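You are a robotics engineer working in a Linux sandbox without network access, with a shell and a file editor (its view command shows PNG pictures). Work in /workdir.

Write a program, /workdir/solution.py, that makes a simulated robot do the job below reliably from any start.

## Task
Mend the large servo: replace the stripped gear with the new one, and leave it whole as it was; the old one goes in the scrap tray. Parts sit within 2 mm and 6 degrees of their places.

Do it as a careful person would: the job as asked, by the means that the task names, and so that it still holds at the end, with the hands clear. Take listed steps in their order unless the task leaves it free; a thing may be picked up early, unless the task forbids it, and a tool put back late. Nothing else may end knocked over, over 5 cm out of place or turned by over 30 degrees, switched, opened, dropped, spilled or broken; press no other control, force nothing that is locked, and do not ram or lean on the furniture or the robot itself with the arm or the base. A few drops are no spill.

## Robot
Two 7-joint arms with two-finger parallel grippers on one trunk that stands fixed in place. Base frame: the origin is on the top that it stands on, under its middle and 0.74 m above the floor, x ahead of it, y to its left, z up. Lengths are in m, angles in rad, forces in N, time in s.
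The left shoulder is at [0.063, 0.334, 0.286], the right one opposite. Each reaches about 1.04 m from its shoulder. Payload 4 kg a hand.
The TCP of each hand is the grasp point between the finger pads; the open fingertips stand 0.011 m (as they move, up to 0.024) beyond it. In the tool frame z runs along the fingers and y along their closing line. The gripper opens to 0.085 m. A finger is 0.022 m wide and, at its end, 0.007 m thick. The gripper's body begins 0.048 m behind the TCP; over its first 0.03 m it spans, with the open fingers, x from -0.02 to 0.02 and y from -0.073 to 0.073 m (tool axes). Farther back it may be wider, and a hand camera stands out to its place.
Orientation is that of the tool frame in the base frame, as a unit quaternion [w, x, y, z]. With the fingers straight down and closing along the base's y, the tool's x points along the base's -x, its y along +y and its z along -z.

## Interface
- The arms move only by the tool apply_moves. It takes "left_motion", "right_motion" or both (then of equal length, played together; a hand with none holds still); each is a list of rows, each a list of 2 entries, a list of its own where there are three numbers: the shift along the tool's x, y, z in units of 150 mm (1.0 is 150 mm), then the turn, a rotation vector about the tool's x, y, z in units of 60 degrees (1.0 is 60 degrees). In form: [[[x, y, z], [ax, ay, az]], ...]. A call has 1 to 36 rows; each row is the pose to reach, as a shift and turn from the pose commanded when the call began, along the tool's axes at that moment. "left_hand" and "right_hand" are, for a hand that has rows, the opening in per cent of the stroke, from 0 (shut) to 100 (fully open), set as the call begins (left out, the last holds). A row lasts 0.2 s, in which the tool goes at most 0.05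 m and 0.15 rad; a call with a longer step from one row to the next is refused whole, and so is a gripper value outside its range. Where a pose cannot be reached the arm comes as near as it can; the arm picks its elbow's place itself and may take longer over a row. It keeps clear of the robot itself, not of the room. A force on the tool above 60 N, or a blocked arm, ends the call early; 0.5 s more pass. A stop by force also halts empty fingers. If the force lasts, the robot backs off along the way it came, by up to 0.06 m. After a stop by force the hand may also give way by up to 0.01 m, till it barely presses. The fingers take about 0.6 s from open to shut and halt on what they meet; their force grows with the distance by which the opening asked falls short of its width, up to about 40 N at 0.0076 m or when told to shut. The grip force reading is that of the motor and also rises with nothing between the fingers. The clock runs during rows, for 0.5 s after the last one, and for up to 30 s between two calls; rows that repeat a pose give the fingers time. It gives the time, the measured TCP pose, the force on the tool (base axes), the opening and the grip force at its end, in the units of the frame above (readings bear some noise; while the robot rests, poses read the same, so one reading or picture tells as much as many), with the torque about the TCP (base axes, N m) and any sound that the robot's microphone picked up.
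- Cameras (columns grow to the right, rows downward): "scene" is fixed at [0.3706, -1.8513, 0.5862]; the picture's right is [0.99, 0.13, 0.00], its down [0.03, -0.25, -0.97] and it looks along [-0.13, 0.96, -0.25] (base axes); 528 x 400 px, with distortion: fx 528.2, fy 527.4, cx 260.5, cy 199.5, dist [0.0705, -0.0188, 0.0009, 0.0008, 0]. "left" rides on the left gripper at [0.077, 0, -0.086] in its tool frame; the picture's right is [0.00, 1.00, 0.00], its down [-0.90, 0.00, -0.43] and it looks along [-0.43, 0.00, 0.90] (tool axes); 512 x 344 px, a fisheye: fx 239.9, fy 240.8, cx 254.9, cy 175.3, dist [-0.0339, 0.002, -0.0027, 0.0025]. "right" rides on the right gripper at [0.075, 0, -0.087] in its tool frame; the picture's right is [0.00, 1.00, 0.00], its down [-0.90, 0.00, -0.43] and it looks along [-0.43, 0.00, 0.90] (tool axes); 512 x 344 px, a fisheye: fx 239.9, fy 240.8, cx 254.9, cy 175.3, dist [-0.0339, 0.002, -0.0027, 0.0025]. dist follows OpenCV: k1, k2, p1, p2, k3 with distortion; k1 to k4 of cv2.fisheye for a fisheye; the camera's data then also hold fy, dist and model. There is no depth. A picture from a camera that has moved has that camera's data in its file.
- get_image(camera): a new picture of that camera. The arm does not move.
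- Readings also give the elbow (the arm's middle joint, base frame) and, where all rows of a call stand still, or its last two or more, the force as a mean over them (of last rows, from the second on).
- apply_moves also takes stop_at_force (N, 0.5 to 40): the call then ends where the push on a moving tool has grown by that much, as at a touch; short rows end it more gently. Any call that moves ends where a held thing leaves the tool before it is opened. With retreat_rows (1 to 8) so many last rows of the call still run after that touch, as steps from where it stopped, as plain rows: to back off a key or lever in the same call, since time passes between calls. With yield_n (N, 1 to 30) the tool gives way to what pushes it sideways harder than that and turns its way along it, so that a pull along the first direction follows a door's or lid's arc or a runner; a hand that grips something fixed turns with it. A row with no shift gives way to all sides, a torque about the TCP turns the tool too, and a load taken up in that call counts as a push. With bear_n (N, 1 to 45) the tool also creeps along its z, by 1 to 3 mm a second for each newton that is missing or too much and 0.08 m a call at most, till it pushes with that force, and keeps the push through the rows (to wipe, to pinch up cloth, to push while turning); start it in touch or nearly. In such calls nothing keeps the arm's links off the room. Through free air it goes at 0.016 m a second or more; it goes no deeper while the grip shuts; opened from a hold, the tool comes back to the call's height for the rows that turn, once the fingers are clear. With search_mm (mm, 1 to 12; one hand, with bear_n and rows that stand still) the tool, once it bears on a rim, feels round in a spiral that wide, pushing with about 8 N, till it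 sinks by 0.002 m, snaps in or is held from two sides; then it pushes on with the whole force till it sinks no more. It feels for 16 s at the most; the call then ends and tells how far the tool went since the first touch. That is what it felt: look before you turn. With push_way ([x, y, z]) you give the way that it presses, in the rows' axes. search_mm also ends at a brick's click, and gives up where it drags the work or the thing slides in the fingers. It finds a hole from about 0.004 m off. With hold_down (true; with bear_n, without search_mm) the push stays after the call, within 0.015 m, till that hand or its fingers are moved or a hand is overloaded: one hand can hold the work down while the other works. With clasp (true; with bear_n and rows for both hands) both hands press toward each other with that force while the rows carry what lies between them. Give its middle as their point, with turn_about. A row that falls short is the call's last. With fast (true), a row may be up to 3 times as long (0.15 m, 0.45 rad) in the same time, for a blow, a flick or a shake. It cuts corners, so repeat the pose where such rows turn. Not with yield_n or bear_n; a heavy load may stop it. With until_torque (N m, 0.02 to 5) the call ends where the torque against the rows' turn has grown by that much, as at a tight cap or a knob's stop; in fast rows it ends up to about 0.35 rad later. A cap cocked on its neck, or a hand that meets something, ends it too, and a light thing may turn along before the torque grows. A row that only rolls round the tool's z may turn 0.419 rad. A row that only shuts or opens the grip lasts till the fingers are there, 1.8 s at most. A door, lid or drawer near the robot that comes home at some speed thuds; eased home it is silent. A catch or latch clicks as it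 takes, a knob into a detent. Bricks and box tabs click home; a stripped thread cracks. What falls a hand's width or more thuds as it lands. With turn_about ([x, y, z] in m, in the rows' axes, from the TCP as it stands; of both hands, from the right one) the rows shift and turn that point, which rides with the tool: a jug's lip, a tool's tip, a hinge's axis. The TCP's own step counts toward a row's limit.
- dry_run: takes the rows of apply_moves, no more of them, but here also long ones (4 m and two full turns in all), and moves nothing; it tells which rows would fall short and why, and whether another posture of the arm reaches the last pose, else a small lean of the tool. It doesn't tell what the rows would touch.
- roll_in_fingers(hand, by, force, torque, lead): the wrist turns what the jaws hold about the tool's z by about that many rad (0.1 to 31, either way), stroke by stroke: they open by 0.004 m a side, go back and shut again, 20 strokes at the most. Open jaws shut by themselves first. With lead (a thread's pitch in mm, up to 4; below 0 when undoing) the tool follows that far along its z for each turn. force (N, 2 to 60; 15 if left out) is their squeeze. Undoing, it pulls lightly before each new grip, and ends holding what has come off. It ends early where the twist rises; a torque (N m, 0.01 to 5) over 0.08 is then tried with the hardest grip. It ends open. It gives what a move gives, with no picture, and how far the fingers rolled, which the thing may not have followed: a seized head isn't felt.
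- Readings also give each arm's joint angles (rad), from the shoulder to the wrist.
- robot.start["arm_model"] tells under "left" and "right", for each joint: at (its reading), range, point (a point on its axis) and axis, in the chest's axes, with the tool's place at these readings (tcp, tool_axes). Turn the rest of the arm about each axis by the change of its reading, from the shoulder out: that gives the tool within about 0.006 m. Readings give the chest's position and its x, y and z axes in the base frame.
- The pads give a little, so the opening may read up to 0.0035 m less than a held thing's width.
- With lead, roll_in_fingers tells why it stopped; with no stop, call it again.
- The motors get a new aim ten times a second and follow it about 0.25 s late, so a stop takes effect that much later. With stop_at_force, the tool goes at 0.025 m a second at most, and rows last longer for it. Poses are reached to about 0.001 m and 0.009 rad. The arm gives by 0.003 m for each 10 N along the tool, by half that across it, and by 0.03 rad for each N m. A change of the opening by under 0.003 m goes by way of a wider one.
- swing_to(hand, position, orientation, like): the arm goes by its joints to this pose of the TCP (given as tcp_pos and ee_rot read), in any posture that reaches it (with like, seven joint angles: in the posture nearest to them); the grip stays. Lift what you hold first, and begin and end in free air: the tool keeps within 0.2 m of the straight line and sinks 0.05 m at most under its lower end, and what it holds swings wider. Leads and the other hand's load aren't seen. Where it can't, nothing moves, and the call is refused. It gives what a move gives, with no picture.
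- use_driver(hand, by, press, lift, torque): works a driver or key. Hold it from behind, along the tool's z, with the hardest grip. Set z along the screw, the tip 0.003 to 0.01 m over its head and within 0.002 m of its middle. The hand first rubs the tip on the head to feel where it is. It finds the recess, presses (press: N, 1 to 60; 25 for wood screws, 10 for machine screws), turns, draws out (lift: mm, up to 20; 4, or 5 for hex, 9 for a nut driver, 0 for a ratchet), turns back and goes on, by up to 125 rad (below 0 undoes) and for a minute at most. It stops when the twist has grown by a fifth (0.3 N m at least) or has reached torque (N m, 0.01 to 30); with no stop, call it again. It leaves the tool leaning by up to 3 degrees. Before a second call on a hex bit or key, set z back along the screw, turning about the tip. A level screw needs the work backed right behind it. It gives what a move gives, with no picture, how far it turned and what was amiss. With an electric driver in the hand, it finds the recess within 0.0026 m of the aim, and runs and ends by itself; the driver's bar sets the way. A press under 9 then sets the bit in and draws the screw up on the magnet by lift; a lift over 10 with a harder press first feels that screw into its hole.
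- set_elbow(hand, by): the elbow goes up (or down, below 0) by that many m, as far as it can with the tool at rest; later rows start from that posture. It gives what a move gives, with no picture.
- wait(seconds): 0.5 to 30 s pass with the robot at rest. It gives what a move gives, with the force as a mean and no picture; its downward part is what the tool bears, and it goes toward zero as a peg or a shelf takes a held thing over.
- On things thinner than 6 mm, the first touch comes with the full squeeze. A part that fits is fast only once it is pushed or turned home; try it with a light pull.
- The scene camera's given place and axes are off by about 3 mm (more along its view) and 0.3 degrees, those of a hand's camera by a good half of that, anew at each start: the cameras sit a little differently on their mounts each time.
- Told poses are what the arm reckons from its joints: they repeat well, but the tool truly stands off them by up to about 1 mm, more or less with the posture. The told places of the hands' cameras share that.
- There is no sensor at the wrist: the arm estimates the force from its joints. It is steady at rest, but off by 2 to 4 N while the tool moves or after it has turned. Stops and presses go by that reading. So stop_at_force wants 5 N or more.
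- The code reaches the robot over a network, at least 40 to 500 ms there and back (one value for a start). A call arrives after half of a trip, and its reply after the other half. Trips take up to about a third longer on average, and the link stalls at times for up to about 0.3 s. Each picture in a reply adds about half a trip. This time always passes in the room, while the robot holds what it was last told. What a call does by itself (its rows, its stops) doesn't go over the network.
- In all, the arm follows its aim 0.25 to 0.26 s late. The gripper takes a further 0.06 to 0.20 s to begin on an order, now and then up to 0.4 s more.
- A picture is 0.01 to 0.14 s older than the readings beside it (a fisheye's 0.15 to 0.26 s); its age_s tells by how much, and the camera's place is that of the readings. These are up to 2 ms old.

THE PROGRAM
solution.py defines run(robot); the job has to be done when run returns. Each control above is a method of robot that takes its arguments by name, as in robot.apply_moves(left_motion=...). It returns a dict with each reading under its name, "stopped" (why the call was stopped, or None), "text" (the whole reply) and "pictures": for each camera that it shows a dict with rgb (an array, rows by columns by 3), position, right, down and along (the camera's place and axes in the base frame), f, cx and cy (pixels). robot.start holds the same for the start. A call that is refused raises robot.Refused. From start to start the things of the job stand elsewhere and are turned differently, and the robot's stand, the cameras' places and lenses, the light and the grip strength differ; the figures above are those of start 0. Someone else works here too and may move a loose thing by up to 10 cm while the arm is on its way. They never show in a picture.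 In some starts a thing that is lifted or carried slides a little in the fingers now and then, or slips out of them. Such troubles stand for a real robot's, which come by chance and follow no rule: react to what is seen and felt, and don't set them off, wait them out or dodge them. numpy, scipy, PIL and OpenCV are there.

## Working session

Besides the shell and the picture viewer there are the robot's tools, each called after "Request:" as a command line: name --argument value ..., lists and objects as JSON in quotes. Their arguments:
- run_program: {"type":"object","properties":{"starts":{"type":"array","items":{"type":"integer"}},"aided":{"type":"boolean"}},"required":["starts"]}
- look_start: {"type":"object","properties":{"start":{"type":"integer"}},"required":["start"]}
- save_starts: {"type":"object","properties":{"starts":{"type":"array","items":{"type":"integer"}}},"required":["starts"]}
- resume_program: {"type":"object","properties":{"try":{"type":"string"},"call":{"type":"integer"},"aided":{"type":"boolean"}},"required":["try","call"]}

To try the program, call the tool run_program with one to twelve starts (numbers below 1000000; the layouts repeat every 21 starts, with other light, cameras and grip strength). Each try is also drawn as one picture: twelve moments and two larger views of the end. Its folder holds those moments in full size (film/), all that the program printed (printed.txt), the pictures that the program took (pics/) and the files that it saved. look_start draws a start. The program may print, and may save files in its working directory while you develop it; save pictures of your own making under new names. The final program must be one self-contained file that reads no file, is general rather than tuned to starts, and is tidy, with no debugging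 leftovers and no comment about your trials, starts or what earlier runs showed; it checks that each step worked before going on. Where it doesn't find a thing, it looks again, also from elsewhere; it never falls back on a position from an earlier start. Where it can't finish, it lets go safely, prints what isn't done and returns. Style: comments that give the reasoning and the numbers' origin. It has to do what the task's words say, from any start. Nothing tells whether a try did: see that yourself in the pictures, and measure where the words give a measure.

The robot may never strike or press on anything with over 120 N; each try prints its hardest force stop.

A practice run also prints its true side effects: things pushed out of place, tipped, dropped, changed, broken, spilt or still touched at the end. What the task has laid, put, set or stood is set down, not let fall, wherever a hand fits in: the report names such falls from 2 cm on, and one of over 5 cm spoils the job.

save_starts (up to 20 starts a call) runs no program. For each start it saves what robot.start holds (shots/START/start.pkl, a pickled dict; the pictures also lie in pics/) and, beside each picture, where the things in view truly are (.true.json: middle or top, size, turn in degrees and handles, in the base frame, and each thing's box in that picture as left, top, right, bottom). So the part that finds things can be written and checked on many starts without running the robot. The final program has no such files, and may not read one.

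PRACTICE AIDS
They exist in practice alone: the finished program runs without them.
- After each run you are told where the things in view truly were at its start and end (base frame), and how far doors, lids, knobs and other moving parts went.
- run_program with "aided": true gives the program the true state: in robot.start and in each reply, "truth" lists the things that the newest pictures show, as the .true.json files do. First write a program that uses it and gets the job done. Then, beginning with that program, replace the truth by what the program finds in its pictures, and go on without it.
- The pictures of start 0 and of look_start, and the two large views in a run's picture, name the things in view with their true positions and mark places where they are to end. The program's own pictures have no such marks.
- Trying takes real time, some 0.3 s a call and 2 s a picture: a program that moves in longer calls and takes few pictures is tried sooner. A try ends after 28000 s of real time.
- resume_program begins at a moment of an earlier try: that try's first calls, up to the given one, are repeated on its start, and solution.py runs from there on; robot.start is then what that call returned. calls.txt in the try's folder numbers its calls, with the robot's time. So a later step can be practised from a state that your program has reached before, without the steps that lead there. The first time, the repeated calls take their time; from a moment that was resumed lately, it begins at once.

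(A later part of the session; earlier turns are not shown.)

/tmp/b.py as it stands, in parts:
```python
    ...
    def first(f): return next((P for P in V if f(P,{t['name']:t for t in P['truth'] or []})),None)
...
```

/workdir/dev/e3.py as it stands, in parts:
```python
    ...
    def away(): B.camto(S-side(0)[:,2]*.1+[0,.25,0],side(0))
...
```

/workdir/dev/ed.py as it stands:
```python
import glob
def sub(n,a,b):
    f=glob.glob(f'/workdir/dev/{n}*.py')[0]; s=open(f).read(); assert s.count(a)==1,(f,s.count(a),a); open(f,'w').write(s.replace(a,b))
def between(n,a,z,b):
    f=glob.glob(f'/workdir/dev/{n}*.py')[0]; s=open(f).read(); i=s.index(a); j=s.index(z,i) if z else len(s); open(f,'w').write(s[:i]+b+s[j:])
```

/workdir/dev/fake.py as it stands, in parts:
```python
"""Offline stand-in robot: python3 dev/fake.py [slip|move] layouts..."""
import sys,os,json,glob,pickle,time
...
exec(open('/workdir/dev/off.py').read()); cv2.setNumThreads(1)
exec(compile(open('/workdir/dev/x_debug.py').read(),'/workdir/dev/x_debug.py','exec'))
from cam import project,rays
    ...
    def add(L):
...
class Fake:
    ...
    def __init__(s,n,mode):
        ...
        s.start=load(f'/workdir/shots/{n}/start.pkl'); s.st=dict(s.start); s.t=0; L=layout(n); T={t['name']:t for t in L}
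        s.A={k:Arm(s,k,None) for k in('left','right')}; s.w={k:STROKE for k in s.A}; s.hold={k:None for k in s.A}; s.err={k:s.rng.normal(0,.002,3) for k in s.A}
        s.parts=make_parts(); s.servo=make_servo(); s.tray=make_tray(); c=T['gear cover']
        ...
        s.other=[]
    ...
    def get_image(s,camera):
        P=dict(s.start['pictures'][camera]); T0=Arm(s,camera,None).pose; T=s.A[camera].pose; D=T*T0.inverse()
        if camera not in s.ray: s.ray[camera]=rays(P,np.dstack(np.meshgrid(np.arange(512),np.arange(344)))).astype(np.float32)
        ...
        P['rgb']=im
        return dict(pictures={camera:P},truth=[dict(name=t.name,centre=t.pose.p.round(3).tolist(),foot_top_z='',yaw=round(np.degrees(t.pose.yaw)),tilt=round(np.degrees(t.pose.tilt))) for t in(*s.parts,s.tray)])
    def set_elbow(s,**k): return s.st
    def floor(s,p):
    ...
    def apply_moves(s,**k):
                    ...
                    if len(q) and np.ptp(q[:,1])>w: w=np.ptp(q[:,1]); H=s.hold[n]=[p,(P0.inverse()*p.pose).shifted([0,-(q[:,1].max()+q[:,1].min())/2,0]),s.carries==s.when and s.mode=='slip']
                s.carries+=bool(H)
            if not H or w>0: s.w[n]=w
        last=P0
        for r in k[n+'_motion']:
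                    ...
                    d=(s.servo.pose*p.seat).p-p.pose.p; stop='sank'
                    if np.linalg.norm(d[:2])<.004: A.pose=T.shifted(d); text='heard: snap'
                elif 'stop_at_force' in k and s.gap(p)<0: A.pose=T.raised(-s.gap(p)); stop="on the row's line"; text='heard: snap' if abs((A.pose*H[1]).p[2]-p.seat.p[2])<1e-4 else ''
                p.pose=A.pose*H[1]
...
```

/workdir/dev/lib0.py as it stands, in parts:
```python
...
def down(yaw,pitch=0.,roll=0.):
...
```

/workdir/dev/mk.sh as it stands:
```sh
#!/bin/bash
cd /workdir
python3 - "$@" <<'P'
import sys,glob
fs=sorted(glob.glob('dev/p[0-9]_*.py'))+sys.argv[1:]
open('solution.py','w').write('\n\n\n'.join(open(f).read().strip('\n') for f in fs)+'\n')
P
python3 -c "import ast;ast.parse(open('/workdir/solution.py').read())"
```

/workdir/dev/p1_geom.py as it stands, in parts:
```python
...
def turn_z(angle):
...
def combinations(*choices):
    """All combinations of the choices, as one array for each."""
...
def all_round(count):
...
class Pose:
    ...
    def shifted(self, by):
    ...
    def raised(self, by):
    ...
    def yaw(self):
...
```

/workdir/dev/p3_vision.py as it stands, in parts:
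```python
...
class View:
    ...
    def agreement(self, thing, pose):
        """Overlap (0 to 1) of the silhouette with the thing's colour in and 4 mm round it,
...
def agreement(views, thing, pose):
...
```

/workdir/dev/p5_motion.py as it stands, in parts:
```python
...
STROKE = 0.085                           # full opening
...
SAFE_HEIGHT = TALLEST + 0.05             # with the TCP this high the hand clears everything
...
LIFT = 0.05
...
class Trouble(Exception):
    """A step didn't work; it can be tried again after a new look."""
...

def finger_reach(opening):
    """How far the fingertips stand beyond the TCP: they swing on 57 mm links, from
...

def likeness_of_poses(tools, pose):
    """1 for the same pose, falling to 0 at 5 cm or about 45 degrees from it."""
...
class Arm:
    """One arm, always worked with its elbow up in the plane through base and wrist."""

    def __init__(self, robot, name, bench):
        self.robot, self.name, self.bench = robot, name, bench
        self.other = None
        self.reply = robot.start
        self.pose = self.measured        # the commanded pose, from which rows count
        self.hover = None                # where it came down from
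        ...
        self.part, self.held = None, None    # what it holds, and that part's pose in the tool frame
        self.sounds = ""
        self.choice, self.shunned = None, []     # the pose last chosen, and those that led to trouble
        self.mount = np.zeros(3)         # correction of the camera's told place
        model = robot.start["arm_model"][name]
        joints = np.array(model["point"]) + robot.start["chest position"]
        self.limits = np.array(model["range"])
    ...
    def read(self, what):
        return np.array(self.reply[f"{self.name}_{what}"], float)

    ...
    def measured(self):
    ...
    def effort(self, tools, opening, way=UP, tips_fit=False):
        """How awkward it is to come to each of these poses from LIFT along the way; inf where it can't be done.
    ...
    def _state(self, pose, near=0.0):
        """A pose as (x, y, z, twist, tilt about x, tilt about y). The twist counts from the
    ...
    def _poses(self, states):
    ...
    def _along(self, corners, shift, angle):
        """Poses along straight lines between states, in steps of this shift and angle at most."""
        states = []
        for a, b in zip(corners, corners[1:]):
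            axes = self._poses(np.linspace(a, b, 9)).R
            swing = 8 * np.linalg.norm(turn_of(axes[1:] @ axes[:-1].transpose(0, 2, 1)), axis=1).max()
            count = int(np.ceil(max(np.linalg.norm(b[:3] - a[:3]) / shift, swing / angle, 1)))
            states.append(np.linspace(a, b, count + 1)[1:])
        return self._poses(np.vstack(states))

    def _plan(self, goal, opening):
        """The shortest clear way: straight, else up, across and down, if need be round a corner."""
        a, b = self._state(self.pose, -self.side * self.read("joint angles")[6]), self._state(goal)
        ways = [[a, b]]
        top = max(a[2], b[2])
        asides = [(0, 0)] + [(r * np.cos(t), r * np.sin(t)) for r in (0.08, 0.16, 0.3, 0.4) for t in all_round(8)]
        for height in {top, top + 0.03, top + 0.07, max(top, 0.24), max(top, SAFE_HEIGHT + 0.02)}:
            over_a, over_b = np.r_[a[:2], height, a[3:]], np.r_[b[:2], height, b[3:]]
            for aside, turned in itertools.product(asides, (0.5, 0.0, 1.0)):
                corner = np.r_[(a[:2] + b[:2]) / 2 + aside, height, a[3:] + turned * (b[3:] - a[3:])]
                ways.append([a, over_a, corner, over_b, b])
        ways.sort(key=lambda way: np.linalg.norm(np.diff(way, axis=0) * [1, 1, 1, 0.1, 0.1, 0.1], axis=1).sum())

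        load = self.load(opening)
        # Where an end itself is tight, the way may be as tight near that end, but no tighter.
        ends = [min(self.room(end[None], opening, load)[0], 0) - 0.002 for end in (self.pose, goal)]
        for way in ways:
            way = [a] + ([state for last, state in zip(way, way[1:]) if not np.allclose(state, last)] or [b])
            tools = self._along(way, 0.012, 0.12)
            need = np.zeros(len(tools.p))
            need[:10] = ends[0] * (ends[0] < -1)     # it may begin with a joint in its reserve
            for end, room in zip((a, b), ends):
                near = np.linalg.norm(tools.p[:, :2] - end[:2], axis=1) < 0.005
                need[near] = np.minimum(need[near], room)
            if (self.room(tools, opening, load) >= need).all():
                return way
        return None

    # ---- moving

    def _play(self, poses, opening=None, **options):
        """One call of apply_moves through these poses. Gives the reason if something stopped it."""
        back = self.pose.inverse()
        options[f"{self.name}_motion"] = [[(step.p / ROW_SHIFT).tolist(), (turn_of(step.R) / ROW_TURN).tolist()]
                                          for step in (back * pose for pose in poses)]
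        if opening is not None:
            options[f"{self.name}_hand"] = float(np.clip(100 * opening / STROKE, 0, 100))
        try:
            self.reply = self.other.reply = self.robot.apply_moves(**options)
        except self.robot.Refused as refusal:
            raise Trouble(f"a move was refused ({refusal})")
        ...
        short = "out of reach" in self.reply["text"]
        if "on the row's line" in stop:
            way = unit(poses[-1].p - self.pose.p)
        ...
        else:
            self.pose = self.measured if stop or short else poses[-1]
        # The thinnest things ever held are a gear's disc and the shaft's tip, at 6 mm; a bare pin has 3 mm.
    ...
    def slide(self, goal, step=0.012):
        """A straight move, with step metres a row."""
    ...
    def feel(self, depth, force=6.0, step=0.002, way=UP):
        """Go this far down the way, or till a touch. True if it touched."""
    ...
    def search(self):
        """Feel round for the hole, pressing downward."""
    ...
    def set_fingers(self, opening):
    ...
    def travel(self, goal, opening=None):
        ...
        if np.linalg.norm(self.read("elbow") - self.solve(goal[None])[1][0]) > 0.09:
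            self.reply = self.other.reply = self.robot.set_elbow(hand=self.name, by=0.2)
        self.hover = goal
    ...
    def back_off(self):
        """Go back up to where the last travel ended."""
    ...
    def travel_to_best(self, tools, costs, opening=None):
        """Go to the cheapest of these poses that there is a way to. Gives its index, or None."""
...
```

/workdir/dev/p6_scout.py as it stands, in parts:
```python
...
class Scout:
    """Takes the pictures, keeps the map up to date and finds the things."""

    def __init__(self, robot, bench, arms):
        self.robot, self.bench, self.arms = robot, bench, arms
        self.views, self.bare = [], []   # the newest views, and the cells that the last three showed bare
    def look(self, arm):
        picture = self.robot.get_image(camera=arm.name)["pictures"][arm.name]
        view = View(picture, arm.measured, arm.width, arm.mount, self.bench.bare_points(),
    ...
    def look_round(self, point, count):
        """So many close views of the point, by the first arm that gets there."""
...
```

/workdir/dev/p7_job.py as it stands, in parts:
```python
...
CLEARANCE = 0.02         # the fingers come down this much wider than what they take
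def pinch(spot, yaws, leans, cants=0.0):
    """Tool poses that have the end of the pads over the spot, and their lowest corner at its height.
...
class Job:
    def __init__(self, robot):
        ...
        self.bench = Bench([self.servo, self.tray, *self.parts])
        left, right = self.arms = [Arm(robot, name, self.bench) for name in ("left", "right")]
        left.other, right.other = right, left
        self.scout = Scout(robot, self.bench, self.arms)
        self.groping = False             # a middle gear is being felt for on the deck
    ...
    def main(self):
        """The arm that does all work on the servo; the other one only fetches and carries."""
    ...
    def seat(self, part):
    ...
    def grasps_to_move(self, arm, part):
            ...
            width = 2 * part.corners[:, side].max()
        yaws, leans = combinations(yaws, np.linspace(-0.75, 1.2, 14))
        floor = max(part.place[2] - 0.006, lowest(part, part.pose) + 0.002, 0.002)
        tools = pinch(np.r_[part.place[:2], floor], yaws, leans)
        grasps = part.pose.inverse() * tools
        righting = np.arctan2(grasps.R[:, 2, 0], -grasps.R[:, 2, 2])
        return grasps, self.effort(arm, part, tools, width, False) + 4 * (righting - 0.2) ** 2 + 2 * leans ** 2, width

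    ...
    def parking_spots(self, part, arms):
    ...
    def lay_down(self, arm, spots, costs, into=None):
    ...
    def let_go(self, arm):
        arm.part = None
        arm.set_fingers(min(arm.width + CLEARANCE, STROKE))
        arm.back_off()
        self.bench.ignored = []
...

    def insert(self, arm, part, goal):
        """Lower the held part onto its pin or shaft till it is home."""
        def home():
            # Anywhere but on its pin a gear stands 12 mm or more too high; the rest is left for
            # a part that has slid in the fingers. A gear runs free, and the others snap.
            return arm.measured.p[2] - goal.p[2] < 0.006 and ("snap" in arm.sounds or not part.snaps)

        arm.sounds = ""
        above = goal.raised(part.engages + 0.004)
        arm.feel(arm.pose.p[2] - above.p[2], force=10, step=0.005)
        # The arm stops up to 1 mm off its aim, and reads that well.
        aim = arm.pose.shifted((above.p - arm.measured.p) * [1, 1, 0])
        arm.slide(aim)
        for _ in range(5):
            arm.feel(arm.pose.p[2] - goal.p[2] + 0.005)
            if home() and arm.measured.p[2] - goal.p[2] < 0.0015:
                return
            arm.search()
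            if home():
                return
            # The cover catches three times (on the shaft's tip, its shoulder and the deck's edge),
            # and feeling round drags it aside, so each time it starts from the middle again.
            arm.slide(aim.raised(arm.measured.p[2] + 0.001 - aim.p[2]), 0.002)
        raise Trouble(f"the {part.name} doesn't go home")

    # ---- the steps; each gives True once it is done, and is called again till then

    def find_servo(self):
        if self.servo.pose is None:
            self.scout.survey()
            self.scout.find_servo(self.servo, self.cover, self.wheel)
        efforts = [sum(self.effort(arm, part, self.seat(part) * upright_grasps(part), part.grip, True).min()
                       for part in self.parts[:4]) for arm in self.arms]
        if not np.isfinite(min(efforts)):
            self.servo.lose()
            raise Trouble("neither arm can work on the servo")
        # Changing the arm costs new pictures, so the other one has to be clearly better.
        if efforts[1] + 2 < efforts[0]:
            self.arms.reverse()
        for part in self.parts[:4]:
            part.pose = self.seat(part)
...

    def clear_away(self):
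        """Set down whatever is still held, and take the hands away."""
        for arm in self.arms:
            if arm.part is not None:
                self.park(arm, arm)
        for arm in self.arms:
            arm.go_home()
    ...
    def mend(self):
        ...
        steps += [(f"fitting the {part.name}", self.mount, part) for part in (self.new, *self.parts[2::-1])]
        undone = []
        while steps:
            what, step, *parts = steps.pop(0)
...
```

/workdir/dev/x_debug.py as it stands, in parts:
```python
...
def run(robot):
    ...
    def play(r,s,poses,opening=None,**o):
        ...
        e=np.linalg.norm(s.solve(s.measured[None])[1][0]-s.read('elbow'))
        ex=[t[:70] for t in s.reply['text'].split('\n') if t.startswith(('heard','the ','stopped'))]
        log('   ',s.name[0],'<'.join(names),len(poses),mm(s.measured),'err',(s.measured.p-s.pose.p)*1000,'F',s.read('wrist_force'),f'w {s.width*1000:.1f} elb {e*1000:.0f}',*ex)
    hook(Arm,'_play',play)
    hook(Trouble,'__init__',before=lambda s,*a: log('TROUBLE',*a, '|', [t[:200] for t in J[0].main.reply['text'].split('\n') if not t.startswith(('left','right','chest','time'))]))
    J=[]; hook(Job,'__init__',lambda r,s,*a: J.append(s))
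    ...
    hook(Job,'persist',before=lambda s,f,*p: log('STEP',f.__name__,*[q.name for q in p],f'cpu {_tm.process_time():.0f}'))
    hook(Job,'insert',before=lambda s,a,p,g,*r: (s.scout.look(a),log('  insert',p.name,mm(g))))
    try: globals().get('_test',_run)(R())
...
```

```bash
cd /workdir
python3 - <<'E'
import sys; sys.path.insert(0,'dev')
from ed import *
sub('p5','''def finger_reach(opening):''','''class Link:
    """The robot's controls. It keeps the newest readings and counts what the microphone hears:
    the cover and the wheel pop as they come loose, and snap as they become fast."""

    def __init__(self, robot):
        self.robot, self.readings = robot, dict(robot.start)
        self.pops = self.snaps = 0

    def call(self, control, **arguments):
        try:
            reply = getattr(self.robot, control)(**arguments)
        except self.robot.Refused as refusal:
            raise Trouble(f"{control} was refused ({refusal})")
        self.readings.update(reply)
        heard = "".join(line for line in reply["text"].split("\\n") if line.startswith("heard"))
        self.pops += heard.count("pop")
        self.snaps += heard.count("snap")
        return reply


def finger_reach(opening):''')
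sub('p5','''    def __init__(self, robot, name, bench):
        self.robot, self.name, self.bench = robot, name, bench
        self.other = None
        self.reply = robot.start
''','''    def __init__(self, link, name, bench):
        self.link, self.name, self.bench = link, name, bench
        self.other = None
''')
sub('p5','''        self.sounds = ""
''','')
sub('p5','''        model = robot.start["arm_model"][name]
        joints = np.array(model["point"]) + robot.start["chest position"]''','''        model = link.readings["arm_model"][name]
        joints = np.array(model["point"]) + link.readings["chest position"]''')
sub('p5','self.reply[f"{self.name}_{what}"]','self.link.readings[f"{self.name}_{what}"]')
between('p5','    def _plan(','    # ---- moving','''    def _plan(self, goal, opening):
        """The shortest clear way: straight, else up, across and down, if need be round corners."""
        a, b = self._state(self.pose, -self.side * self.read("joint angles")[6]), self._state(goal)
        load = self.load(opening)
        # Where an end itself is tight, the way may be as tight near that end, but no tighter.
        ends = [min(self.room(end[None], opening, load)[0], 0) - 0.002 for end in (self.pose, goal)]

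        def clear(way):
            tools = self._along(way, 0.012, 0.12)
            need = np.zeros(len(tools.p))
            need[:10] = ends[0] * (ends[0] < -1)     # it may begin with a joint in its reserve
            for end, room in zip((a, b), ends):
                near = np.linalg.norm(tools.p[:, :2] - end[:2], axis=1) < 0.005
                need[near] = np.minimum(need[near], room)
            return (self.room(tools, opening, load) >= need).all()

        def length(way):
            return np.linalg.norm(np.diff(way, axis=0) * [1, 1, 1, 0.1, 0.1, 0.1], axis=1).sum()

        def climb(end, height):
            """Straight up; from under the mast or the other arm, aside first."""
            ways = ([end, np.r_[end[:2] + aside, end[2:]], np.r_[end[:2] + aside, height, end[3:]]]
                    for aside in asides(0.03, 0.08, 0.16))
            return next(filter(clear, ways), None)

        if clear([a, b]):
            return [a, b]
        top, ways = max(a[2], b[2]), []
        for height in {top, top + 0.03, top + 0.07, max(top, 0.24), max(top, SAFE_HEIGHT + 0.02)}:
            if (up := climb(a, height)) and (down := climb(b, height)):
                for aside, turned in itertools.product(asides(0.08, 0.16, 0.3, 0.4), (0.5, 0.0, 1.0)):
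                    corner = np.r_[(up[2][:2] + down[2][:2]) / 2 + aside, height, a[3:] + turned * (b[3:] - a[3:])]
                    ways.append(up + [corner] + down[::-1])
        return next(filter(clear, sorted(ways, key=length)), None)

''')
sub('p5','''def likeness_of_poses(''','''def asides(*distances):
    """Level shifts: none, then each of these distances in eight directions."""
    return [np.zeros(2)] + [distance * turn_z(yaw)[:2, 0] for distance in distances for yaw in all_round(8)]


def likeness_of_poses(''')
sub('p5','''        states = []
        for a, b in zip(corners, corners[1:]):''','''        states = [corners[0]]
        for a, b in zip(corners, corners[1:]):''')
sub('p5','''            count = int(np.ceil(max(np.linalg.norm(b[:3] - a[:3]) / shift, swing / angle, 1)))
            states.append(np.linspace(a, b, count + 1)[1:])
        return self._poses(np.vstack(states))''','''            count = int(np.ceil(round(max(np.linalg.norm(b[:3] - a[:3]) / shift, swing / angle), 3)))
            states.extend(np.linspace(a, b, count + 1)[1:])
        return self._poses(np.array(states[1:] or states))''')
between('p5','''        try:
            self.reply = self.other.reply = self.robot.apply_moves''','''        if "on the row's line"''','''        reply = self.link.call("apply_moves", **options)
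        stop = reply["stopped"] or ""
        short = "out of reach" in reply["text"]
''')
sub('p5','self.measured if stop or short else poses[-1]','self.measured if stop or short or "search_mm" in options else poses[-1]')
sub('p5','self.reply = self.other.reply = self.robot.set_elbow(hand=self.name, by=0.2)','self.link.call("set_elbow", hand=self.name, by=0.2)')
sub('p6','''    def __init__(self, robot, bench, arms):
        self.robot, self.bench, self.arms = robot, bench, arms''','''    def __init__(self, link, bench, arms):
        self.link, self.bench, self.arms = link, bench, arms''')
sub('p6','self.robot.get_image(camera=arm.name)','self.link.call("get_image", camera=arm.name)')
sub('p7','''        left, right = self.arms = [Arm(robot, name''','''        self.link = Link(robot)
        left, right = self.arms = [Arm(self.link, name''')
sub('p7','Scout(robot, ','Scout(self.link, ')
between('p7','    def insert(','    # ---- the steps','''    def insert(self, arm, part, goal):
        """Lower the held part onto its pin or shaft till it is home."""
        def height():
            return arm.measured.p[2] - goal.p[2]

        def home(within):
            return self.link.snaps > snaps if part.snaps else height() < within

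        snaps = self.link.snaps
        arm.feel(LIFT - part.engages - 0.005, force=10, step=0.005)
        for _ in range(5):
            # The arm stops up to 1 mm off its aim, and reads that well.
            arm.slide(arm.pose.shifted((goal.p - arm.measured.p) * [1, 1, 0]))
            arm.feel(height() + 0.007)
            if home(0.0015):
                return
            arm.search()
            # Anywhere but on its pin a gear stands 12 mm or more too high. Less than that
            # under the search's push means that it has slid down in the fingers.
            if home(0.007):
                return
            # The cover catches three times (on the shaft's tip, its shoulder and the deck's edge),
            # and feeling round drags it aside, so each time it starts from the middle again.
            arm.slide(goal.raised(height() + 0.003), 0.002)
        raise Trouble(f"the {part.name} doesn't go home")

    def press(self, part, spot):
        """Push on this spot of a seated part with shut fingers. 6 N snaps it home, if it isn't yet."""
        # The closing line lies across the servo, so that the fingers' backs keep off the wheel.
        yaws, leans = combinations(np.add.outer(all_round(2), (0, 0.26, -0.26, 0.52, -0.52)).ravel(),
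                                   np.arange(-2, 3) * 0.175)
        tools = part.pose * pinch(np.array(spot), yaws, leans)
        for arm in self.arms:
            if arm.travel_to_best(tools.raised(LIFT), arm.effort(tools, 0.0, tips_fit=True), 0.0) is not None:
                if not arm.feel(LIFT - 0.008, force=10, step=0.005):
                    arm.feel(0.016, force=10)
                arm.back_off()
                return

''')
sub('p7','''    def clear_away(self):
        """Set down whatever is still held, and take the hands away."""
        for arm in self.arms:
            if arm.part is not None:
                self.park(arm, arm)
''','''    def make_fast(self):
        """The push on the wheel can spring the cover. All is fast once each pop has had its snap."""
        for part, spot in ((self.cover, (-0.02, 0, 0.0235)), (self.wheel, (0, 0, 0.0155))):
            self.press(part, spot)
            if self.link.snaps >= self.link.pops:
                return True
        raise Trouble("the cover or the wheel was heard to come loose")

    def look_over(self):
        """The servo has to look as it did before it was opened."""
        views = self.scout.look_round(self.cover.place, 1)
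        for part in (self.cover, self.wheel):
            if not views or agreement(views, part, self.seat(part)) < 0.45:
                raise Trouble(f"the {part.name} isn't seen in its place")
        return True

    def clear_away(self):
        """Set down whatever is still held, and take the hands away."""
        for arm in self.arms:
            if arm.part is not None and not self.lay_down(arm, *self.parking_spots(arm.part, [arm])):
                arm.hover = arm.pose     # with no free place in reach, it goes down by touch where it is
                arm.feel(arm.pose.p[2])
                self.let_go(arm)
''')
sub('p7','''        undone = []
        while steps:''','''        steps += [("pressing all home", self.make_fast), ("looking the servo over", self.look_over)]
        undone = []
        while steps:''')
sub('p7','''        arm.set_fingers(min(arm.width + CLEARANCE, STROKE))
        arm.back_off()''','''        arm.set_fingers(arm.width + CLEARANCE / 2)
        arm.back_off()''')
sub('p7','''        yaws, leans = combinations(yaws, np.linspace(-0.75, 1.2, 14))
''','''        # Where room is short they come askew, and turn it as they shut.
        yaws, skews, leans = combinations(yaws, (0, 0.2, -0.2, 0.4, -0.4), np.linspace(-0.75, 1.2, 14))
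''')
sub('p7','floor], yaws, leans)','floor], yaws + skews, leans)')
sub('p7','''        return grasps, self.effort(arm, part, tools, width, False) + 4 * (righting - 0.2) ** 2 + 2 * leans ** 2, width''','''        efforts = self.effort(arm, part, tools, width, False)
        return grasps, efforts + 4 * (righting - 0.2) ** 2 + 2 * leans ** 2 + 20 * np.abs(skews), width''')
s=open('dev/x_debug.py').read().replace("s.reply['text']","s.link.readings['text']").replace("J[0].main.reply['text']","J[0].link.readings['text']")
s=s.replace("    hook(Job,'insert'","    hook(Job,'look_over',lambda r,s: log('  look_over',['%.2f'%agreement(s.scout.views[-1:],p,s.seat(p)) for p in s.parts[:2]],'pops',s.link.pops,'snaps',s.link.snaps,[(t['name'],t['centre'],t['foot_top_z'],t['tilt']) for t in S['raw'] or [] if t['name'] in [p.name for p in s.parts]]))\n    hook(Job,'insert'")
open('dev/x_debug.py','w').write(s)
s=open('dev/fake.py').read().replace("Arm(s,k,None)","Arm(Link(s),k,None)").replace("Arm(s,camera,None)","Arm(Link(s),camera,None)").replace("return dict(pictures={camera:P},","return dict(text='',pictures={camera:P},").replace("def set_elbow(s,**k): return s.st","def set_elbow(s,**k): return dict(s.st,text='')")
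s=s.replace("                s.carries+=bool(H)\n","                s.carries+=bool(H)\n                if H and H[0].snaps and H[0].pose.p[2]>.04: text='heard: pop'\n")
s=s.replace("A.pose=T.shifted(d); text='heard: snap'","A.pose=T.shifted(d); text='heard: snap'*p.snaps").replace("text='heard: snap' if abs","text='heard: snap' if p.snaps and abs")
open('dev/fake.py','w').write(s)
E
time python3 dev/fake.py $(seq 0 20); grep -c "feel<press" /tmp/fake/{0..20}/log.txt | tr '\n' ' '; grep -h look_over.*pops /tmp/fake/{0..20}/log.txt | cut -c1-60
```

```text
0(0) OK 289s cpu 12 pics 29 carries 9 Done 
1(1) OK 255s cpu 10 pics 29 carries 8 Done 
2(2) OK 269s cpu 10 pics 28 carries 8 Done 
3(3) OK 259s cpu 12 pics 28 carries 9 Done 
4(4) OK 245s cpu 10 pics 26 carries 8 Done 
5(5) OK 279s cpu 11 pics 26 carries 8 Done 
6(6) OK 266s cpu 9 pics 28 carries 8 Done 
7(7) OK 243s cpu 9 pics 26 carries 8 Done 
8(8) OK 247s cpu 10 pics 26 carries 8 Done 
9(9) OK 232s cpu 10 pics 26 carries 8 Done 
10(10) OK 238s cpu 10 pics 26 carries 8 Done 
11(11) OK 272s cpu 12 pics 29 carries 9 Done 
12(12) OK 261s cpu 10 pics 27 carries 9 Done 
13(13) OK 242s cpu 9 pics 26 carries 8 Done 
14(14) OK 241s cpu 8 pics 26 carries 8 Done 
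15(15) OK 267s cpu 9 pics 28 carries 8 Done 
16(16) OK 271s cpu 10 pics 27 carries 8 Done 
17(17) OK 265s cpu 11 pics 27 carries 9 Done 
18(18) OK 275s cpu 10 pics 27 carries 9 Done 
19(19) OK 241s cpu 9 pics 26 carries 8 Done 
20(20) OK 254s cpu 9 pics 26 carries 8 Done 
/tmp/fake/0/log.txt:2 /tmp/fake/1/log.txt:2 /tmp/fake/2/log.txt:2 /tmp/fake/3/log.txt:2 /tmp/fake/4/log.txt:2 /tmp/fake/5/log.txt:2 /tmp/fake/6/log.txt:2 /tmp/fake/7/log.txt:2 /tmp/fake/8/log.txt:2 /tmp/fake/9/log.txt:2 /tmp/fake/10/log.txt:2 /tmp/fake/11/log.txt:2 /tmp/fake/12/log.txt:2 /tmp/fake/13/log.txt:2 /tmp/fake/14/log.txt:2 /tmp/fake/15/log.txt:2 /tmp/fake/16/log.txt:2 /tmp/fake/17/log.txt:2 /tmp/fake/18/log.txt:2 /tmp/fake/19/log.txt:2 /tmp/fake/20/log.txt:2 [146 284s]   look_over ['0.89', '0.80'] pops 2 snaps 2 [('dr
[137 251s]   look_over ['0.96', '0.75'] pops 2 snaps 2 [('dr
[139 264s]   look_over ['0.97', '0.77'] pops 2 snaps 2 [('dr
[144 255s]   look_over ['0.94', '0.74'] pops 2 snaps 2 [('dr
[133 240s]   look_over ['0.95', '0.76'] pops 2 snaps 2 [('dr
[135 273s]   look_over ['0.95', '0.76'] pops 2 snaps 2 [('dr
[135 261s]   look_over ['0.90', '0.80'] pops 2 snaps 2 [('dr
[131 239s]   look_over ['0.96', '0.75'] pops 2 snaps 2 [('dr
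[132 241s]   look_over ['0.93', '0.74'] pops 2 snaps 2 [('dr
[132 227s]   look_over ['0.96', '0.76'] pops 2 snaps 2 [('dr
[132 233s]   look_over ['0.96', '0.75'] pops 2 snaps 2 [('dr
[147 266s]   look_over ['0.95', '0.75'] pops 2 snaps 2 [('dr
[143 255s]   look_over ['0.95', '0.76'] pops 2 snaps 2 [('dr
[132 237s]   look_over ['0.97', '0.76'] pops 2 snaps 2 [('dr
[133 236s]   look_over ['0.96', '0.75'] pops 2 snaps 2 [('dr
[135 263s]   look_over ['0.90', '0.81'] pops 2 snaps 2 [('dr
[136 265s]   look_over ['0.94', '0.77'] pops 2 snaps 2 [('dr
[143 260s]   look_over ['0.96', '0.75'] pops 2 snaps 2 [('dr
[145 270s]   look_over ['0.96', '0.76'] pops 2 snaps 2 [('dr
[132 236s]   look_over ['0.96', '0.75'] pops 2 snaps 2 [('dr
[133 248s]   look_over ['0.95', '0.76'] pops 2 snaps 2 [('dr
real	1m48.261s
user	3m23.321s
sys	0m5.017s
```

```bash
cd /workdir && dev/mk.sh && cp solution.py keep/v3.py && dev/mk.sh dev/x_debug.py
```

```text
(no output)
```

Request:
run_program --starts '[131,136,139,140,142,143,144,145,146,126]' --aided true

```text
start 131: the program ran to its end; ended at 489 s after 209 calls; force stops 0; side effects: none; picture: runs/018_start131/film.png
truly, at the start (base frame, m): new gear middle [0.217, 0.014, 0.008], turned 166.0 degrees; gear cover middle [0.127, 0.03, 0.062], turned -90.0 degrees; drive wheel middle [0.127, 0.014, 0.086], turned -90.0 degrees; scrap top [0.099, -0.204, 0.004], turned -54.0 degrees; leaflet middle [0.429, 0.069, 0.133], turned -95.0 degrees; position card middle [0.416, -0.435, 0.124], turned -90.0 degrees; trackball ball middle [0.26, -0.085, 0.025], turned -173.0 degrees; small dish middle [0.26, -0.085, 0.011], turned -76.0 degrees
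truly, at the end (base frame, m): new gear middle [0.127, 0.033, 0.06], turned -165.0 degrees; output gear middle [0.127, 0.014, 0.069], turned -88.0 degrees; gear cover middle [0.127, 0.03, 0.062], turned -90.0 degrees; drive wheel middle [0.127, 0.014, 0.086], turned -90.0 degrees; stripped gear middle [0.1, -0.205, 0.012], turned -30.0 degrees; scrap top [0.099, -0.204, 0.004], turned -54.0 degrees; position card middle [0.416, -0.435, 0.124], turned -90.0 degrees; puzzle piece middle [0.167, 0.615, 0.009], turned -88.0 degrees; puzzle piece middle [0.027, 0.615, 0.009], turned -93.0 degrees; puzzle piece middle [0.167, 0.518, 0.009], turned 179.0 degrees; puzzle piece middle [0.027, 0.518, 0.009], turned -1.0 degrees; small dish middle [0.177, 0.42, 0.011], turned -90.0 degrees; puzzle piece middle [0.027, 0.421, 0.009], turned -177.0 degrees
Trying again: the gear cover slipped out of the fingers.
Trying again: the output gear is no longer where it was.
Trying again: the gear cover doesn't go home.
The servo is mended, and the stripped gear lies in the scrap tray.

start 136: the program ran to its end; ended at 282 s after 136 calls; force stops 0; side effects: none; picture: runs/018_start136/film.png
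truly, at the start (base frame, m): new gear middle [0.26, 0.147, 0.008], turned 53.0 degrees; gear cover middle [0.177, 0.03, 0.062], turned -90.0 degrees; drive wheel middle [0.177, 0.014, 0.086], turned -90.0 degrees; scrap top [0.181, -0.138, 0.004], turned -100.0 degrees; leaflet middle [0.453, 0.066, 0.133], turned -89.0 degrees; trackball ball middle [0.289, -0.137, 0.025], turned 154.0 degrees; small dish middle [0.289, -0.137, 0.011], turned -109.0 degrees; position card middle [0.466, -0.435, 0.124], turned -90.0 degrees; small dish middle [0.227, 0.42, 0.011], turned -90.0 degrees; gear holder middle [0.151, 0.186, 0.011], turned -123.0 degrees; scrap tray middle [0.181, -0.138, 0.012], turned -100.0 degrees
truly, at the end (base frame, m): new gear middle [0.177, 0.033, 0.06], turned 37.0 degrees; gear cover middle [0.177, 0.03, 0.062], turned -90.0 degrees; drive wheel middle [0.177, 0.015, 0.086], turned -90.0 degrees; stripped gear middle [0.184, -0.118, 0.012], turned -88.0 degrees; scrap top [0.181, -0.138, 0.004], turned -100.0 degrees; position card middle [0.466, -0.435, 0.124], turned -90.0 degrees; puzzle piece middle [0.077, 0.615, 0.009], turned -93.0 degrees; puzzle piece middle [0.217, 0.615, 0.009], turned -88.0 degrees; puzzle piece middle [0.217, 0.518, 0.009], turned 179.0 degrees; puzzle piece middle [0.077, 0.518, 0.009], turned -1.0 degrees; trackball ball middle [0.289, -0.137, 0.025], turned 154.0 degrees; small dish middle [0.289, -0.137, 0.011], turned -109.0 degrees; puzzle piece middle [0.077, 0.421, 0.009], turned -177.0 degrees; small dish middle [0.227, 0.42, 0.011], turned -90.0 degrees; scrap tray middle [0.181, -0.138, 0.012], turned -100.0 degrees
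The servo is mended, and the stripped gear lies in the scrap tray.

start 139: the program ran to its end; ended at 302 s after 163 calls; force stops 0; side effects: none; picture: runs/018_start139/film.png
truly, at the start (base frame, m): new gear middle [0.045, 0.107, 0.008], turned 153.0 degrees; gear cover middle [0.177, 0.03, 0.062], turned -90.0 degrees; drive wheel middle [0.177, 0.014, 0.086], turned -90.0 degrees; scrap top [0.167, -0.166, 0.004], turned -88.0 degrees; leaflet middle [0.468, 0.121, 0.133], turned -73.0 degrees; trackball ball middle [0.321, -0.179, 0.025], turned 170.0 degrees; small dish middle [0.321, -0.179, 0.011], turned -93.0 degrees; scrap tray middle [0.167, -0.166, 0.012], turned -88.0 degrees; position card middle [0.466, -0.435, 0.124], turned -90.0 degrees
truly, at the end (base frame, m): new gear middle [0.177, 0.033, 0.06], turned -91.0 degrees; gear cover middle [0.177, 0.03, 0.062], turned -91.0 degrees; drive wheel middle [0.177, 0.015, 0.086], turned -89.0 degrees; stripped gear middle [0.167, -0.165, 0.012], turned -120.0 degrees; scrap top [0.167, -0.166, 0.004], turned -88.0 degrees; position card middle [0.466, -0.435, 0.124], turned -90.0 degrees; puzzle piece middle [0.077, 0.615, 0.009], turned -93.0 degrees; puzzle piece middle [0.217, 0.615, 0.009], turned -88.0 degrees; trackball ball middle [0.321, -0.179, 0.025], turned 170.0 degrees; puzzle piece middle [0.217, 0.518, 0.009], turned 179.0 degrees; small dish middle [0.321, -0.179, 0.011], turned -93.0 degrees; puzzle piece middle [0.077, 0.518, 0.009], turned -1.0 degrees; scrap tray middle [0.167, -0.166, 0.012], turned -88.0 degrees; puzzle piece middle [0.077, 0.421, 0.009], turned -177.0 degrees; small dish middle [0.227, 0.42, 0.011], turned -90.0 degrees
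Trying again: the fingers met something on their way to the new gear.
The servo is mended, and the stripped gear lies in the scrap tray.

start 140: the program ran to its end; ended at 256 s after 136 calls; force stops 0; side effects: none; picture: runs/018_start140/film.png
truly, at the start (base frame, m): new gear middle [0.087, 0.057, 0.008], turned -173.0 degrees; gear cover middle [0.177, 0.03, 0.062], turned -90.0 degrees; drive wheel middle [0.177, 0.014, 0.086], turned -90.0 degrees; scrap top [0.091, -0.123, 0.004], turned -94.0 degrees; leaflet middle [0.472, 0.001, 0.133], turned -88.0 degrees; gear holder middle [0.189, 0.208, 0.011], turned -90.0 degrees; position card middle [0.466, -0.435, 0.124], turned -90.0 degrees; trackball ball middle [0.182, -0.254, 0.025], turned -161.0 degrees; small dish middle [0.182, -0.254, 0.011], turned -64.0 degrees; small dish middle [0.227, 0.42, 0.011], turned -90.0 degrees
truly, at the end (base frame, m): new gear middle [0.177, 0.033, 0.06], turned -130.0 degrees; gear cover middle [0.177, 0.03, 0.062], turned -90.0 degrees; drive wheel middle [0.177, 0.014, 0.086], turned -88.0 degrees; stripped gear middle [0.092, -0.122, 0.012], turned -120.0 degrees; scrap top [0.091, -0.123, 0.004], turned -94.0 degrees; position card middle [0.466, -0.435, 0.124], turned -90.0 degrees; puzzle piece middle [0.077, 0.615, 0.009], turned -93.0 degrees; puzzle piece middle [0.217, 0.615, 0.009], turned -88.0 degrees; puzzle piece middle [0.217, 0.518, 0.009], turned 179.0 degrees; puzzle piece middle [0.077, 0.518, 0.009], turned -1.0 degrees; trackball ball middle [0.182, -0.254, 0.025], turned -161.0 degrees; small dish middle [0.182, -0.254, 0.011], turned -64.0 degrees; puzzle piece middle [0.077, 0.421, 0.009], turned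 -177.0 degrees; small dish middle [0.227, 0.42, 0.011], turned -90.0 degrees; leaflet middle [0.472, 0.001, 0.133], turned -88.0 degrees
The servo is mended, and the stripped gear lies in the scrap tray.

start 142: the program ran to its end; ended at 365 s after 150 calls; force stops 0; side effects: none; picture: runs/018_start142/film.png
truly, at the start (base frame, m): new gear middle [0.167, 0.16, 0.008], turned 30.0 degrees; gear cover middle [0.127, 0.03, 0.062], turned -90.0 degrees; drive wheel middle [0.127, 0.014, 0.086], turned -90.0 degrees; scrap top [0.123, -0.209, 0.004], turned -81.0 degrees; leaflet middle [0.424, 0.044, 0.133], turned -85.0 degrees; trackball ball middle [0.25, -0.225, 0.025], turned -173.0 degrees; position card middle [0.416, -0.435, 0.124], turned -90.0 degrees; small dish middle [0.25, -0.225, 0.011], turned -77.0 degrees; small dish middle [0.177, 0.42, 0.011], turned -90.0 degrees
truly, at the end (base frame, m): output gear middle [0.127, 0.014, 0.069], turned -87.0 degrees; gear cover middle [0.127, 0.03, 0.062], turned -91.0 degrees; drive wheel middle [0.127, 0.014, 0.086], turned -90.0 degrees; stripped gear middle [0.119, -0.21, 0.012], turned 30.0 degrees; scrap top [0.123, -0.209, 0.004], turned -81.0 degrees; position card middle [0.416, -0.435, 0.124], turned -90.0 degrees; puzzle piece middle [0.167, 0.615, 0.009], turned -88.0 degrees; puzzle piece middle [0.027, 0.615, 0.009], turned -93.0 degrees; puzzle piece middle [0.027, 0.518, 0.009], turned -1.0 degrees; small dish middle [0.177, 0.42, 0.011], turned -90.0 degrees; puzzle piece middle [0.027, 0.421, 0.009], turned -177.0 degrees; trackball ball middle [0.25, -0.225, 0.025], turned -173.0 degrees; small dish middle [0.25, -0.225, 0.011], turned -77.0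 degrees
The servo is mended, and the stripped gear lies in the scrap tray.

start 143: the program ran to its end; ended at 291 s after 151 calls; force stops 0; side effects: none; picture: runs/018_start143/film.png
truly, at the start (base frame, m): new gear middle [0.094, 0.258, 0.008], turned -14.0 degrees; gear cover middle [0.177, 0.03, 0.062], turned -90.0 degrees; drive wheel middle [0.177, 0.014, 0.086], turned -90.0 degrees; scrap top [0.279, -0.059, 0.004], turned -91.0 degrees; leaflet middle [0.452, 0.073, 0.133], turned -88.0 degrees; scrap tray middle [0.279, -0.059, 0.012], turned -91.0 degrees; trackball ball middle [0.267, -0.24, 0.025], turned 178.0 degrees; small dish middle [0.267, -0.24, 0.011], turned -85.0 degrees; small dish middle [0.227, 0.42, 0.011], turned -90.0 degrees; gear holder middle [0.179, 0.249, 0.011], turned -92.0 degrees; puzzle piece middle [0.217, 0.518, 0.009], turned 179.0 degrees
truly, at the end (base frame, m): new gear middle [0.177, 0.033, 0.06], turned 61.0 degrees; gear cover middle [0.177, 0.03, 0.062], turned -90.0 degrees; drive wheel middle [0.177, 0.015, 0.086], turned -90.0 degrees; stripped gear middle [0.277, -0.058, 0.012], turned -120.0 degrees; scrap top [0.279, -0.059, 0.004], turned -91.0 degrees; position card middle [0.466, -0.435, 0.124], turned -90.0 degrees; puzzle piece middle [0.077, 0.615, 0.009], turned -93.0 degrees; trackball ball middle [0.267, -0.24, 0.025], turned 178.0 degrees; puzzle piece middle [0.217, 0.615, 0.009], turned -88.0 degrees; small dish middle [0.267, -0.24, 0.011], turned -85.0 degrees; puzzle piece middle [0.217, 0.518, 0.009], turned 179.0 degrees; puzzle piece middle [0.077, 0.518, 0.009], turned -1.0 degrees; puzzle piece middle [0.077, 0.421, 0.009], turned -177.0 degrees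; small dish middle [0.227, 0.42, 0.011], turned -90.0 degrees; scrap tray middle [0.279, -0.059, 0.012], turned -91.0 degrees
The servo is mended, and the stripped gear lies in the scrap tray.

start 144: the program ran to its end; ended at 321 s after 155 calls; force stops 0; side effects: none; picture: runs/018_start144/film.png
truly, at the start (base frame, m): new gear middle [0.223, 0.136, 0.02], turned 96.0 degrees; gear cover middle [0.177, 0.03, 0.062], turned -90.0 degrees; drive wheel middle [0.177, 0.014, 0.086], turned -90.0 degrees; leaflet middle [0.49, 0.097, 0.133], turned -88.0 degrees; trackball ball middle [0.205, -0.116, 0.025], turned 163.0 degrees; small dish middle [0.205, -0.116, 0.011], turned -100.0 degrees; position card middle [0.466, -0.435, 0.124], turned -90.0 degrees; small dish middle [0.227, 0.42, 0.011], turned -90.0 degrees; gear holder middle [0.221, 0.185, 0.011], turned -57.0 degrees; puzzle piece middle [0.217, 0.518, 0.009], turned 179.0 degrees
truly, at the end (base frame, m): new gear middle [0.177, 0.033, 0.06], turned 112.0 degrees; gear cover middle [0.177, 0.03, 0.062], turned -90.0 degrees; drive wheel middle [0.177, 0.015, 0.086], turned -91.0 degrees; scrap top [0.077, -0.162, 0.004], turned -83.0 degrees; position card middle [0.466, -0.435, 0.124], turned -90.0 degrees; puzzle piece middle [0.077, 0.615, 0.009], turned -93.0 degrees; puzzle piece middle [0.217, 0.615, 0.009], turned -88.0 degrees; puzzle piece middle [0.217, 0.518, 0.009], turned 179.0 degrees; puzzle piece middle [0.077, 0.518, 0.009], turned -1.0 degrees; trackball ball middle [0.205, -0.116, 0.025], turned 163.0 degrees; puzzle piece middle [0.077, 0.421, 0.009], turned -177.0 degrees; small dish middle [0.227, 0.42, 0.011], turned -90.0 degrees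; small dish middle [0.205, -0.116, 0.011], turned -100.0 degrees
Trying again: the gear cover slipped out of the fingers.
The servo is mended, and the stripped gear lies in the scrap tray.

start 145: the program ran to its end; ended at 301 s after 139 calls; force stops 0; side effects: none; picture: runs/018_start145/film.png
truly, at the start (base frame, m): new gear middle [0.252, 0.128, 0.008], turned -12.0 degrees; gear cover middle [0.177, 0.08, 0.062], turned -90.0 degrees; drive wheel middle [0.177, 0.064, 0.086], turned -90.0 degrees; scrap top [0.127, -0.073, 0.004], turned -85.0 degrees; leaflet middle [0.486, 0.084, 0.133], turned -92.0 degrees; trackball ball middle [0.252, -0.093, 0.025], turned -177.0 degrees; small dish middle [0.252, -0.093, 0.011], turned -80.0 degrees; position card middle [0.466, -0.385, 0.124], turned -90.0 degrees; small dish middle [0.227, 0.47, 0.011], turned -90.0 degrees
truly, at the end (base frame, m): new gear middle [0.177, 0.083, 0.06], turned -12.0 degrees; gear cover middle [0.177, 0.08, 0.062], turned -90.0 degrees; drive wheel middle [0.177, 0.064, 0.086], turned -89.0 degrees; stripped gear middle [0.126, -0.072, 0.012], turned -60.0 degrees; scrap top [0.127, -0.073, 0.004], turned -85.0 degrees; position card middle [0.466, -0.385, 0.124], turned -90.0 degrees; puzzle piece middle [0.077, 0.665, 0.009], turned -93.0 degrees; puzzle piece middle [0.217, 0.665, 0.009], turned -88.0 degrees; puzzle piece middle [0.217, 0.568, 0.009], turned 179.0 degrees; puzzle piece middle [0.077, 0.568, 0.009], turned -1.0 degrees; puzzle piece middle [0.077, 0.471, 0.009], turned -177.0 degrees; small dish middle [0.227, 0.47, 0.011], turned -90.0 degrees; trackball ball middle [0.252, -0.093, 0.025], turned -177.0 degrees;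 small dish middle [0.252, -0.093, 0.011], turned -80.0 degrees
The servo is mended, and the stripped gear lies in the scrap tray.

start 146: the program ran to its end; ended at 435 s after 206 calls; force stops 0; side effects: none; picture: runs/018_start146/film.png
truly, at the start (base frame, m): new gear middle [0.123, -0.041, 0.008], turned 69.0 degrees; gear cover middle [0.177, 0.03, 0.062], turned -90.0 degrees; drive wheel middle [0.177, 0.014, 0.086], turned -90.0 degrees; scrap top [0.061, -0.151, 0.004], turned -97.0 degrees; leaflet middle [0.435, 0.141, 0.133], turned -79.0 degrees; position card middle [0.466, -0.435, 0.124], turned -90.0 degrees; trackball ball middle [0.203, -0.267, 0.025], turned 134.0 degrees; small dish middle [0.203, -0.267, 0.011], turned -129.0 degrees
truly, at the end (base frame, m): new gear middle [0.177, 0.033, 0.06], turned 21.0 degrees; gear cover middle [0.177, 0.03, 0.062], turned -91.0 degrees; drive wheel middle [0.177, 0.015, 0.086], turned -91.0 degrees; stripped gear middle [0.062, -0.132, 0.012], turned -142.0 degrees; scrap top [0.061, -0.151, 0.004], turned -97.0 degrees; position card middle [0.466, -0.435, 0.124], turned -90.0 degrees; puzzle piece middle [0.077, 0.615, 0.009], turned -93.0 degrees; puzzle piece middle [0.217, 0.615, 0.009], turned -88.0 degrees; trackball ball middle [0.203, -0.267, 0.025], turned 134.0 degrees; puzzle piece middle [0.217, 0.518, 0.009], turned 179.0 degrees; puzzle piece middle [0.077, 0.518, 0.009], turned -1.0 degrees; small dish middle [0.203, -0.267, 0.011], turned -129.0 degrees; puzzle piece middle [0.077, 0.421, 0.009], turned -177.0 degrees; small dish middle [0.227, 0.42, 0.011], turned -90.0 degrees
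Trying again: the new gear is no longer where it was.
Trying again: the new gear slipped out of the fingers.
Trying again: the gear cover slipped out of the fingers.
The servo is mended, and the stripped gear lies in the scrap tray.

start 126: the program ran to its end; ended at 345 s after 155 calls; force stops 0; side effects: none; picture: runs/018_start126/film.png
truly, at the start (base frame, m): new gear middle [0.071, -0.227, 0.012], turned 65.0 degrees; gear cover middle [0.123, -0.23, 0.062], turned 90.0 degrees; drive wheel middle [0.123, -0.214, 0.086], turned 90.0 degrees; scrap top [0.262, -0.112, 0.004], turned 114.0 degrees; gear holder middle [0.214, -0.41, 0.011], turned 84.0 degrees; puzzle piece middle [0.223, -0.621, 0.009], turned 3.0 degrees; scrap tray middle [0.262, -0.112, 0.012], turned 114.0 degrees
truly, at the end (base frame, m): gear cover middle [0.123, -0.23, 0.062], turned 90.0 degrees; drive wheel middle [0.123, -0.214, 0.086], turned 91.0 degrees; stripped gear middle [0.262, -0.112, 0.012], turned 60.0 degrees; scrap top [0.262, -0.112, 0.004], turned 114.0 degrees; puzzle piece middle [0.223, -0.718, 0.009], turned 179.0 degrees; puzzle piece middle [0.083, -0.718, 0.009], turned -1.0 degrees; puzzle piece middle [0.223, -0.621, 0.009], turned 3.0 degrees; small dish middle [0.073, -0.62, 0.011], turned 90.0 degrees; puzzle piece middle [0.223, -0.815, 0.009], turned 87.0 degrees; puzzle piece middle [0.083, -0.815, 0.009], turned 92.0 degrees; gear holder middle [0.214, -0.41, 0.011], turned 84.0 degrees
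The servo is mended, and the stripped gear lies in the scrap tray.
```

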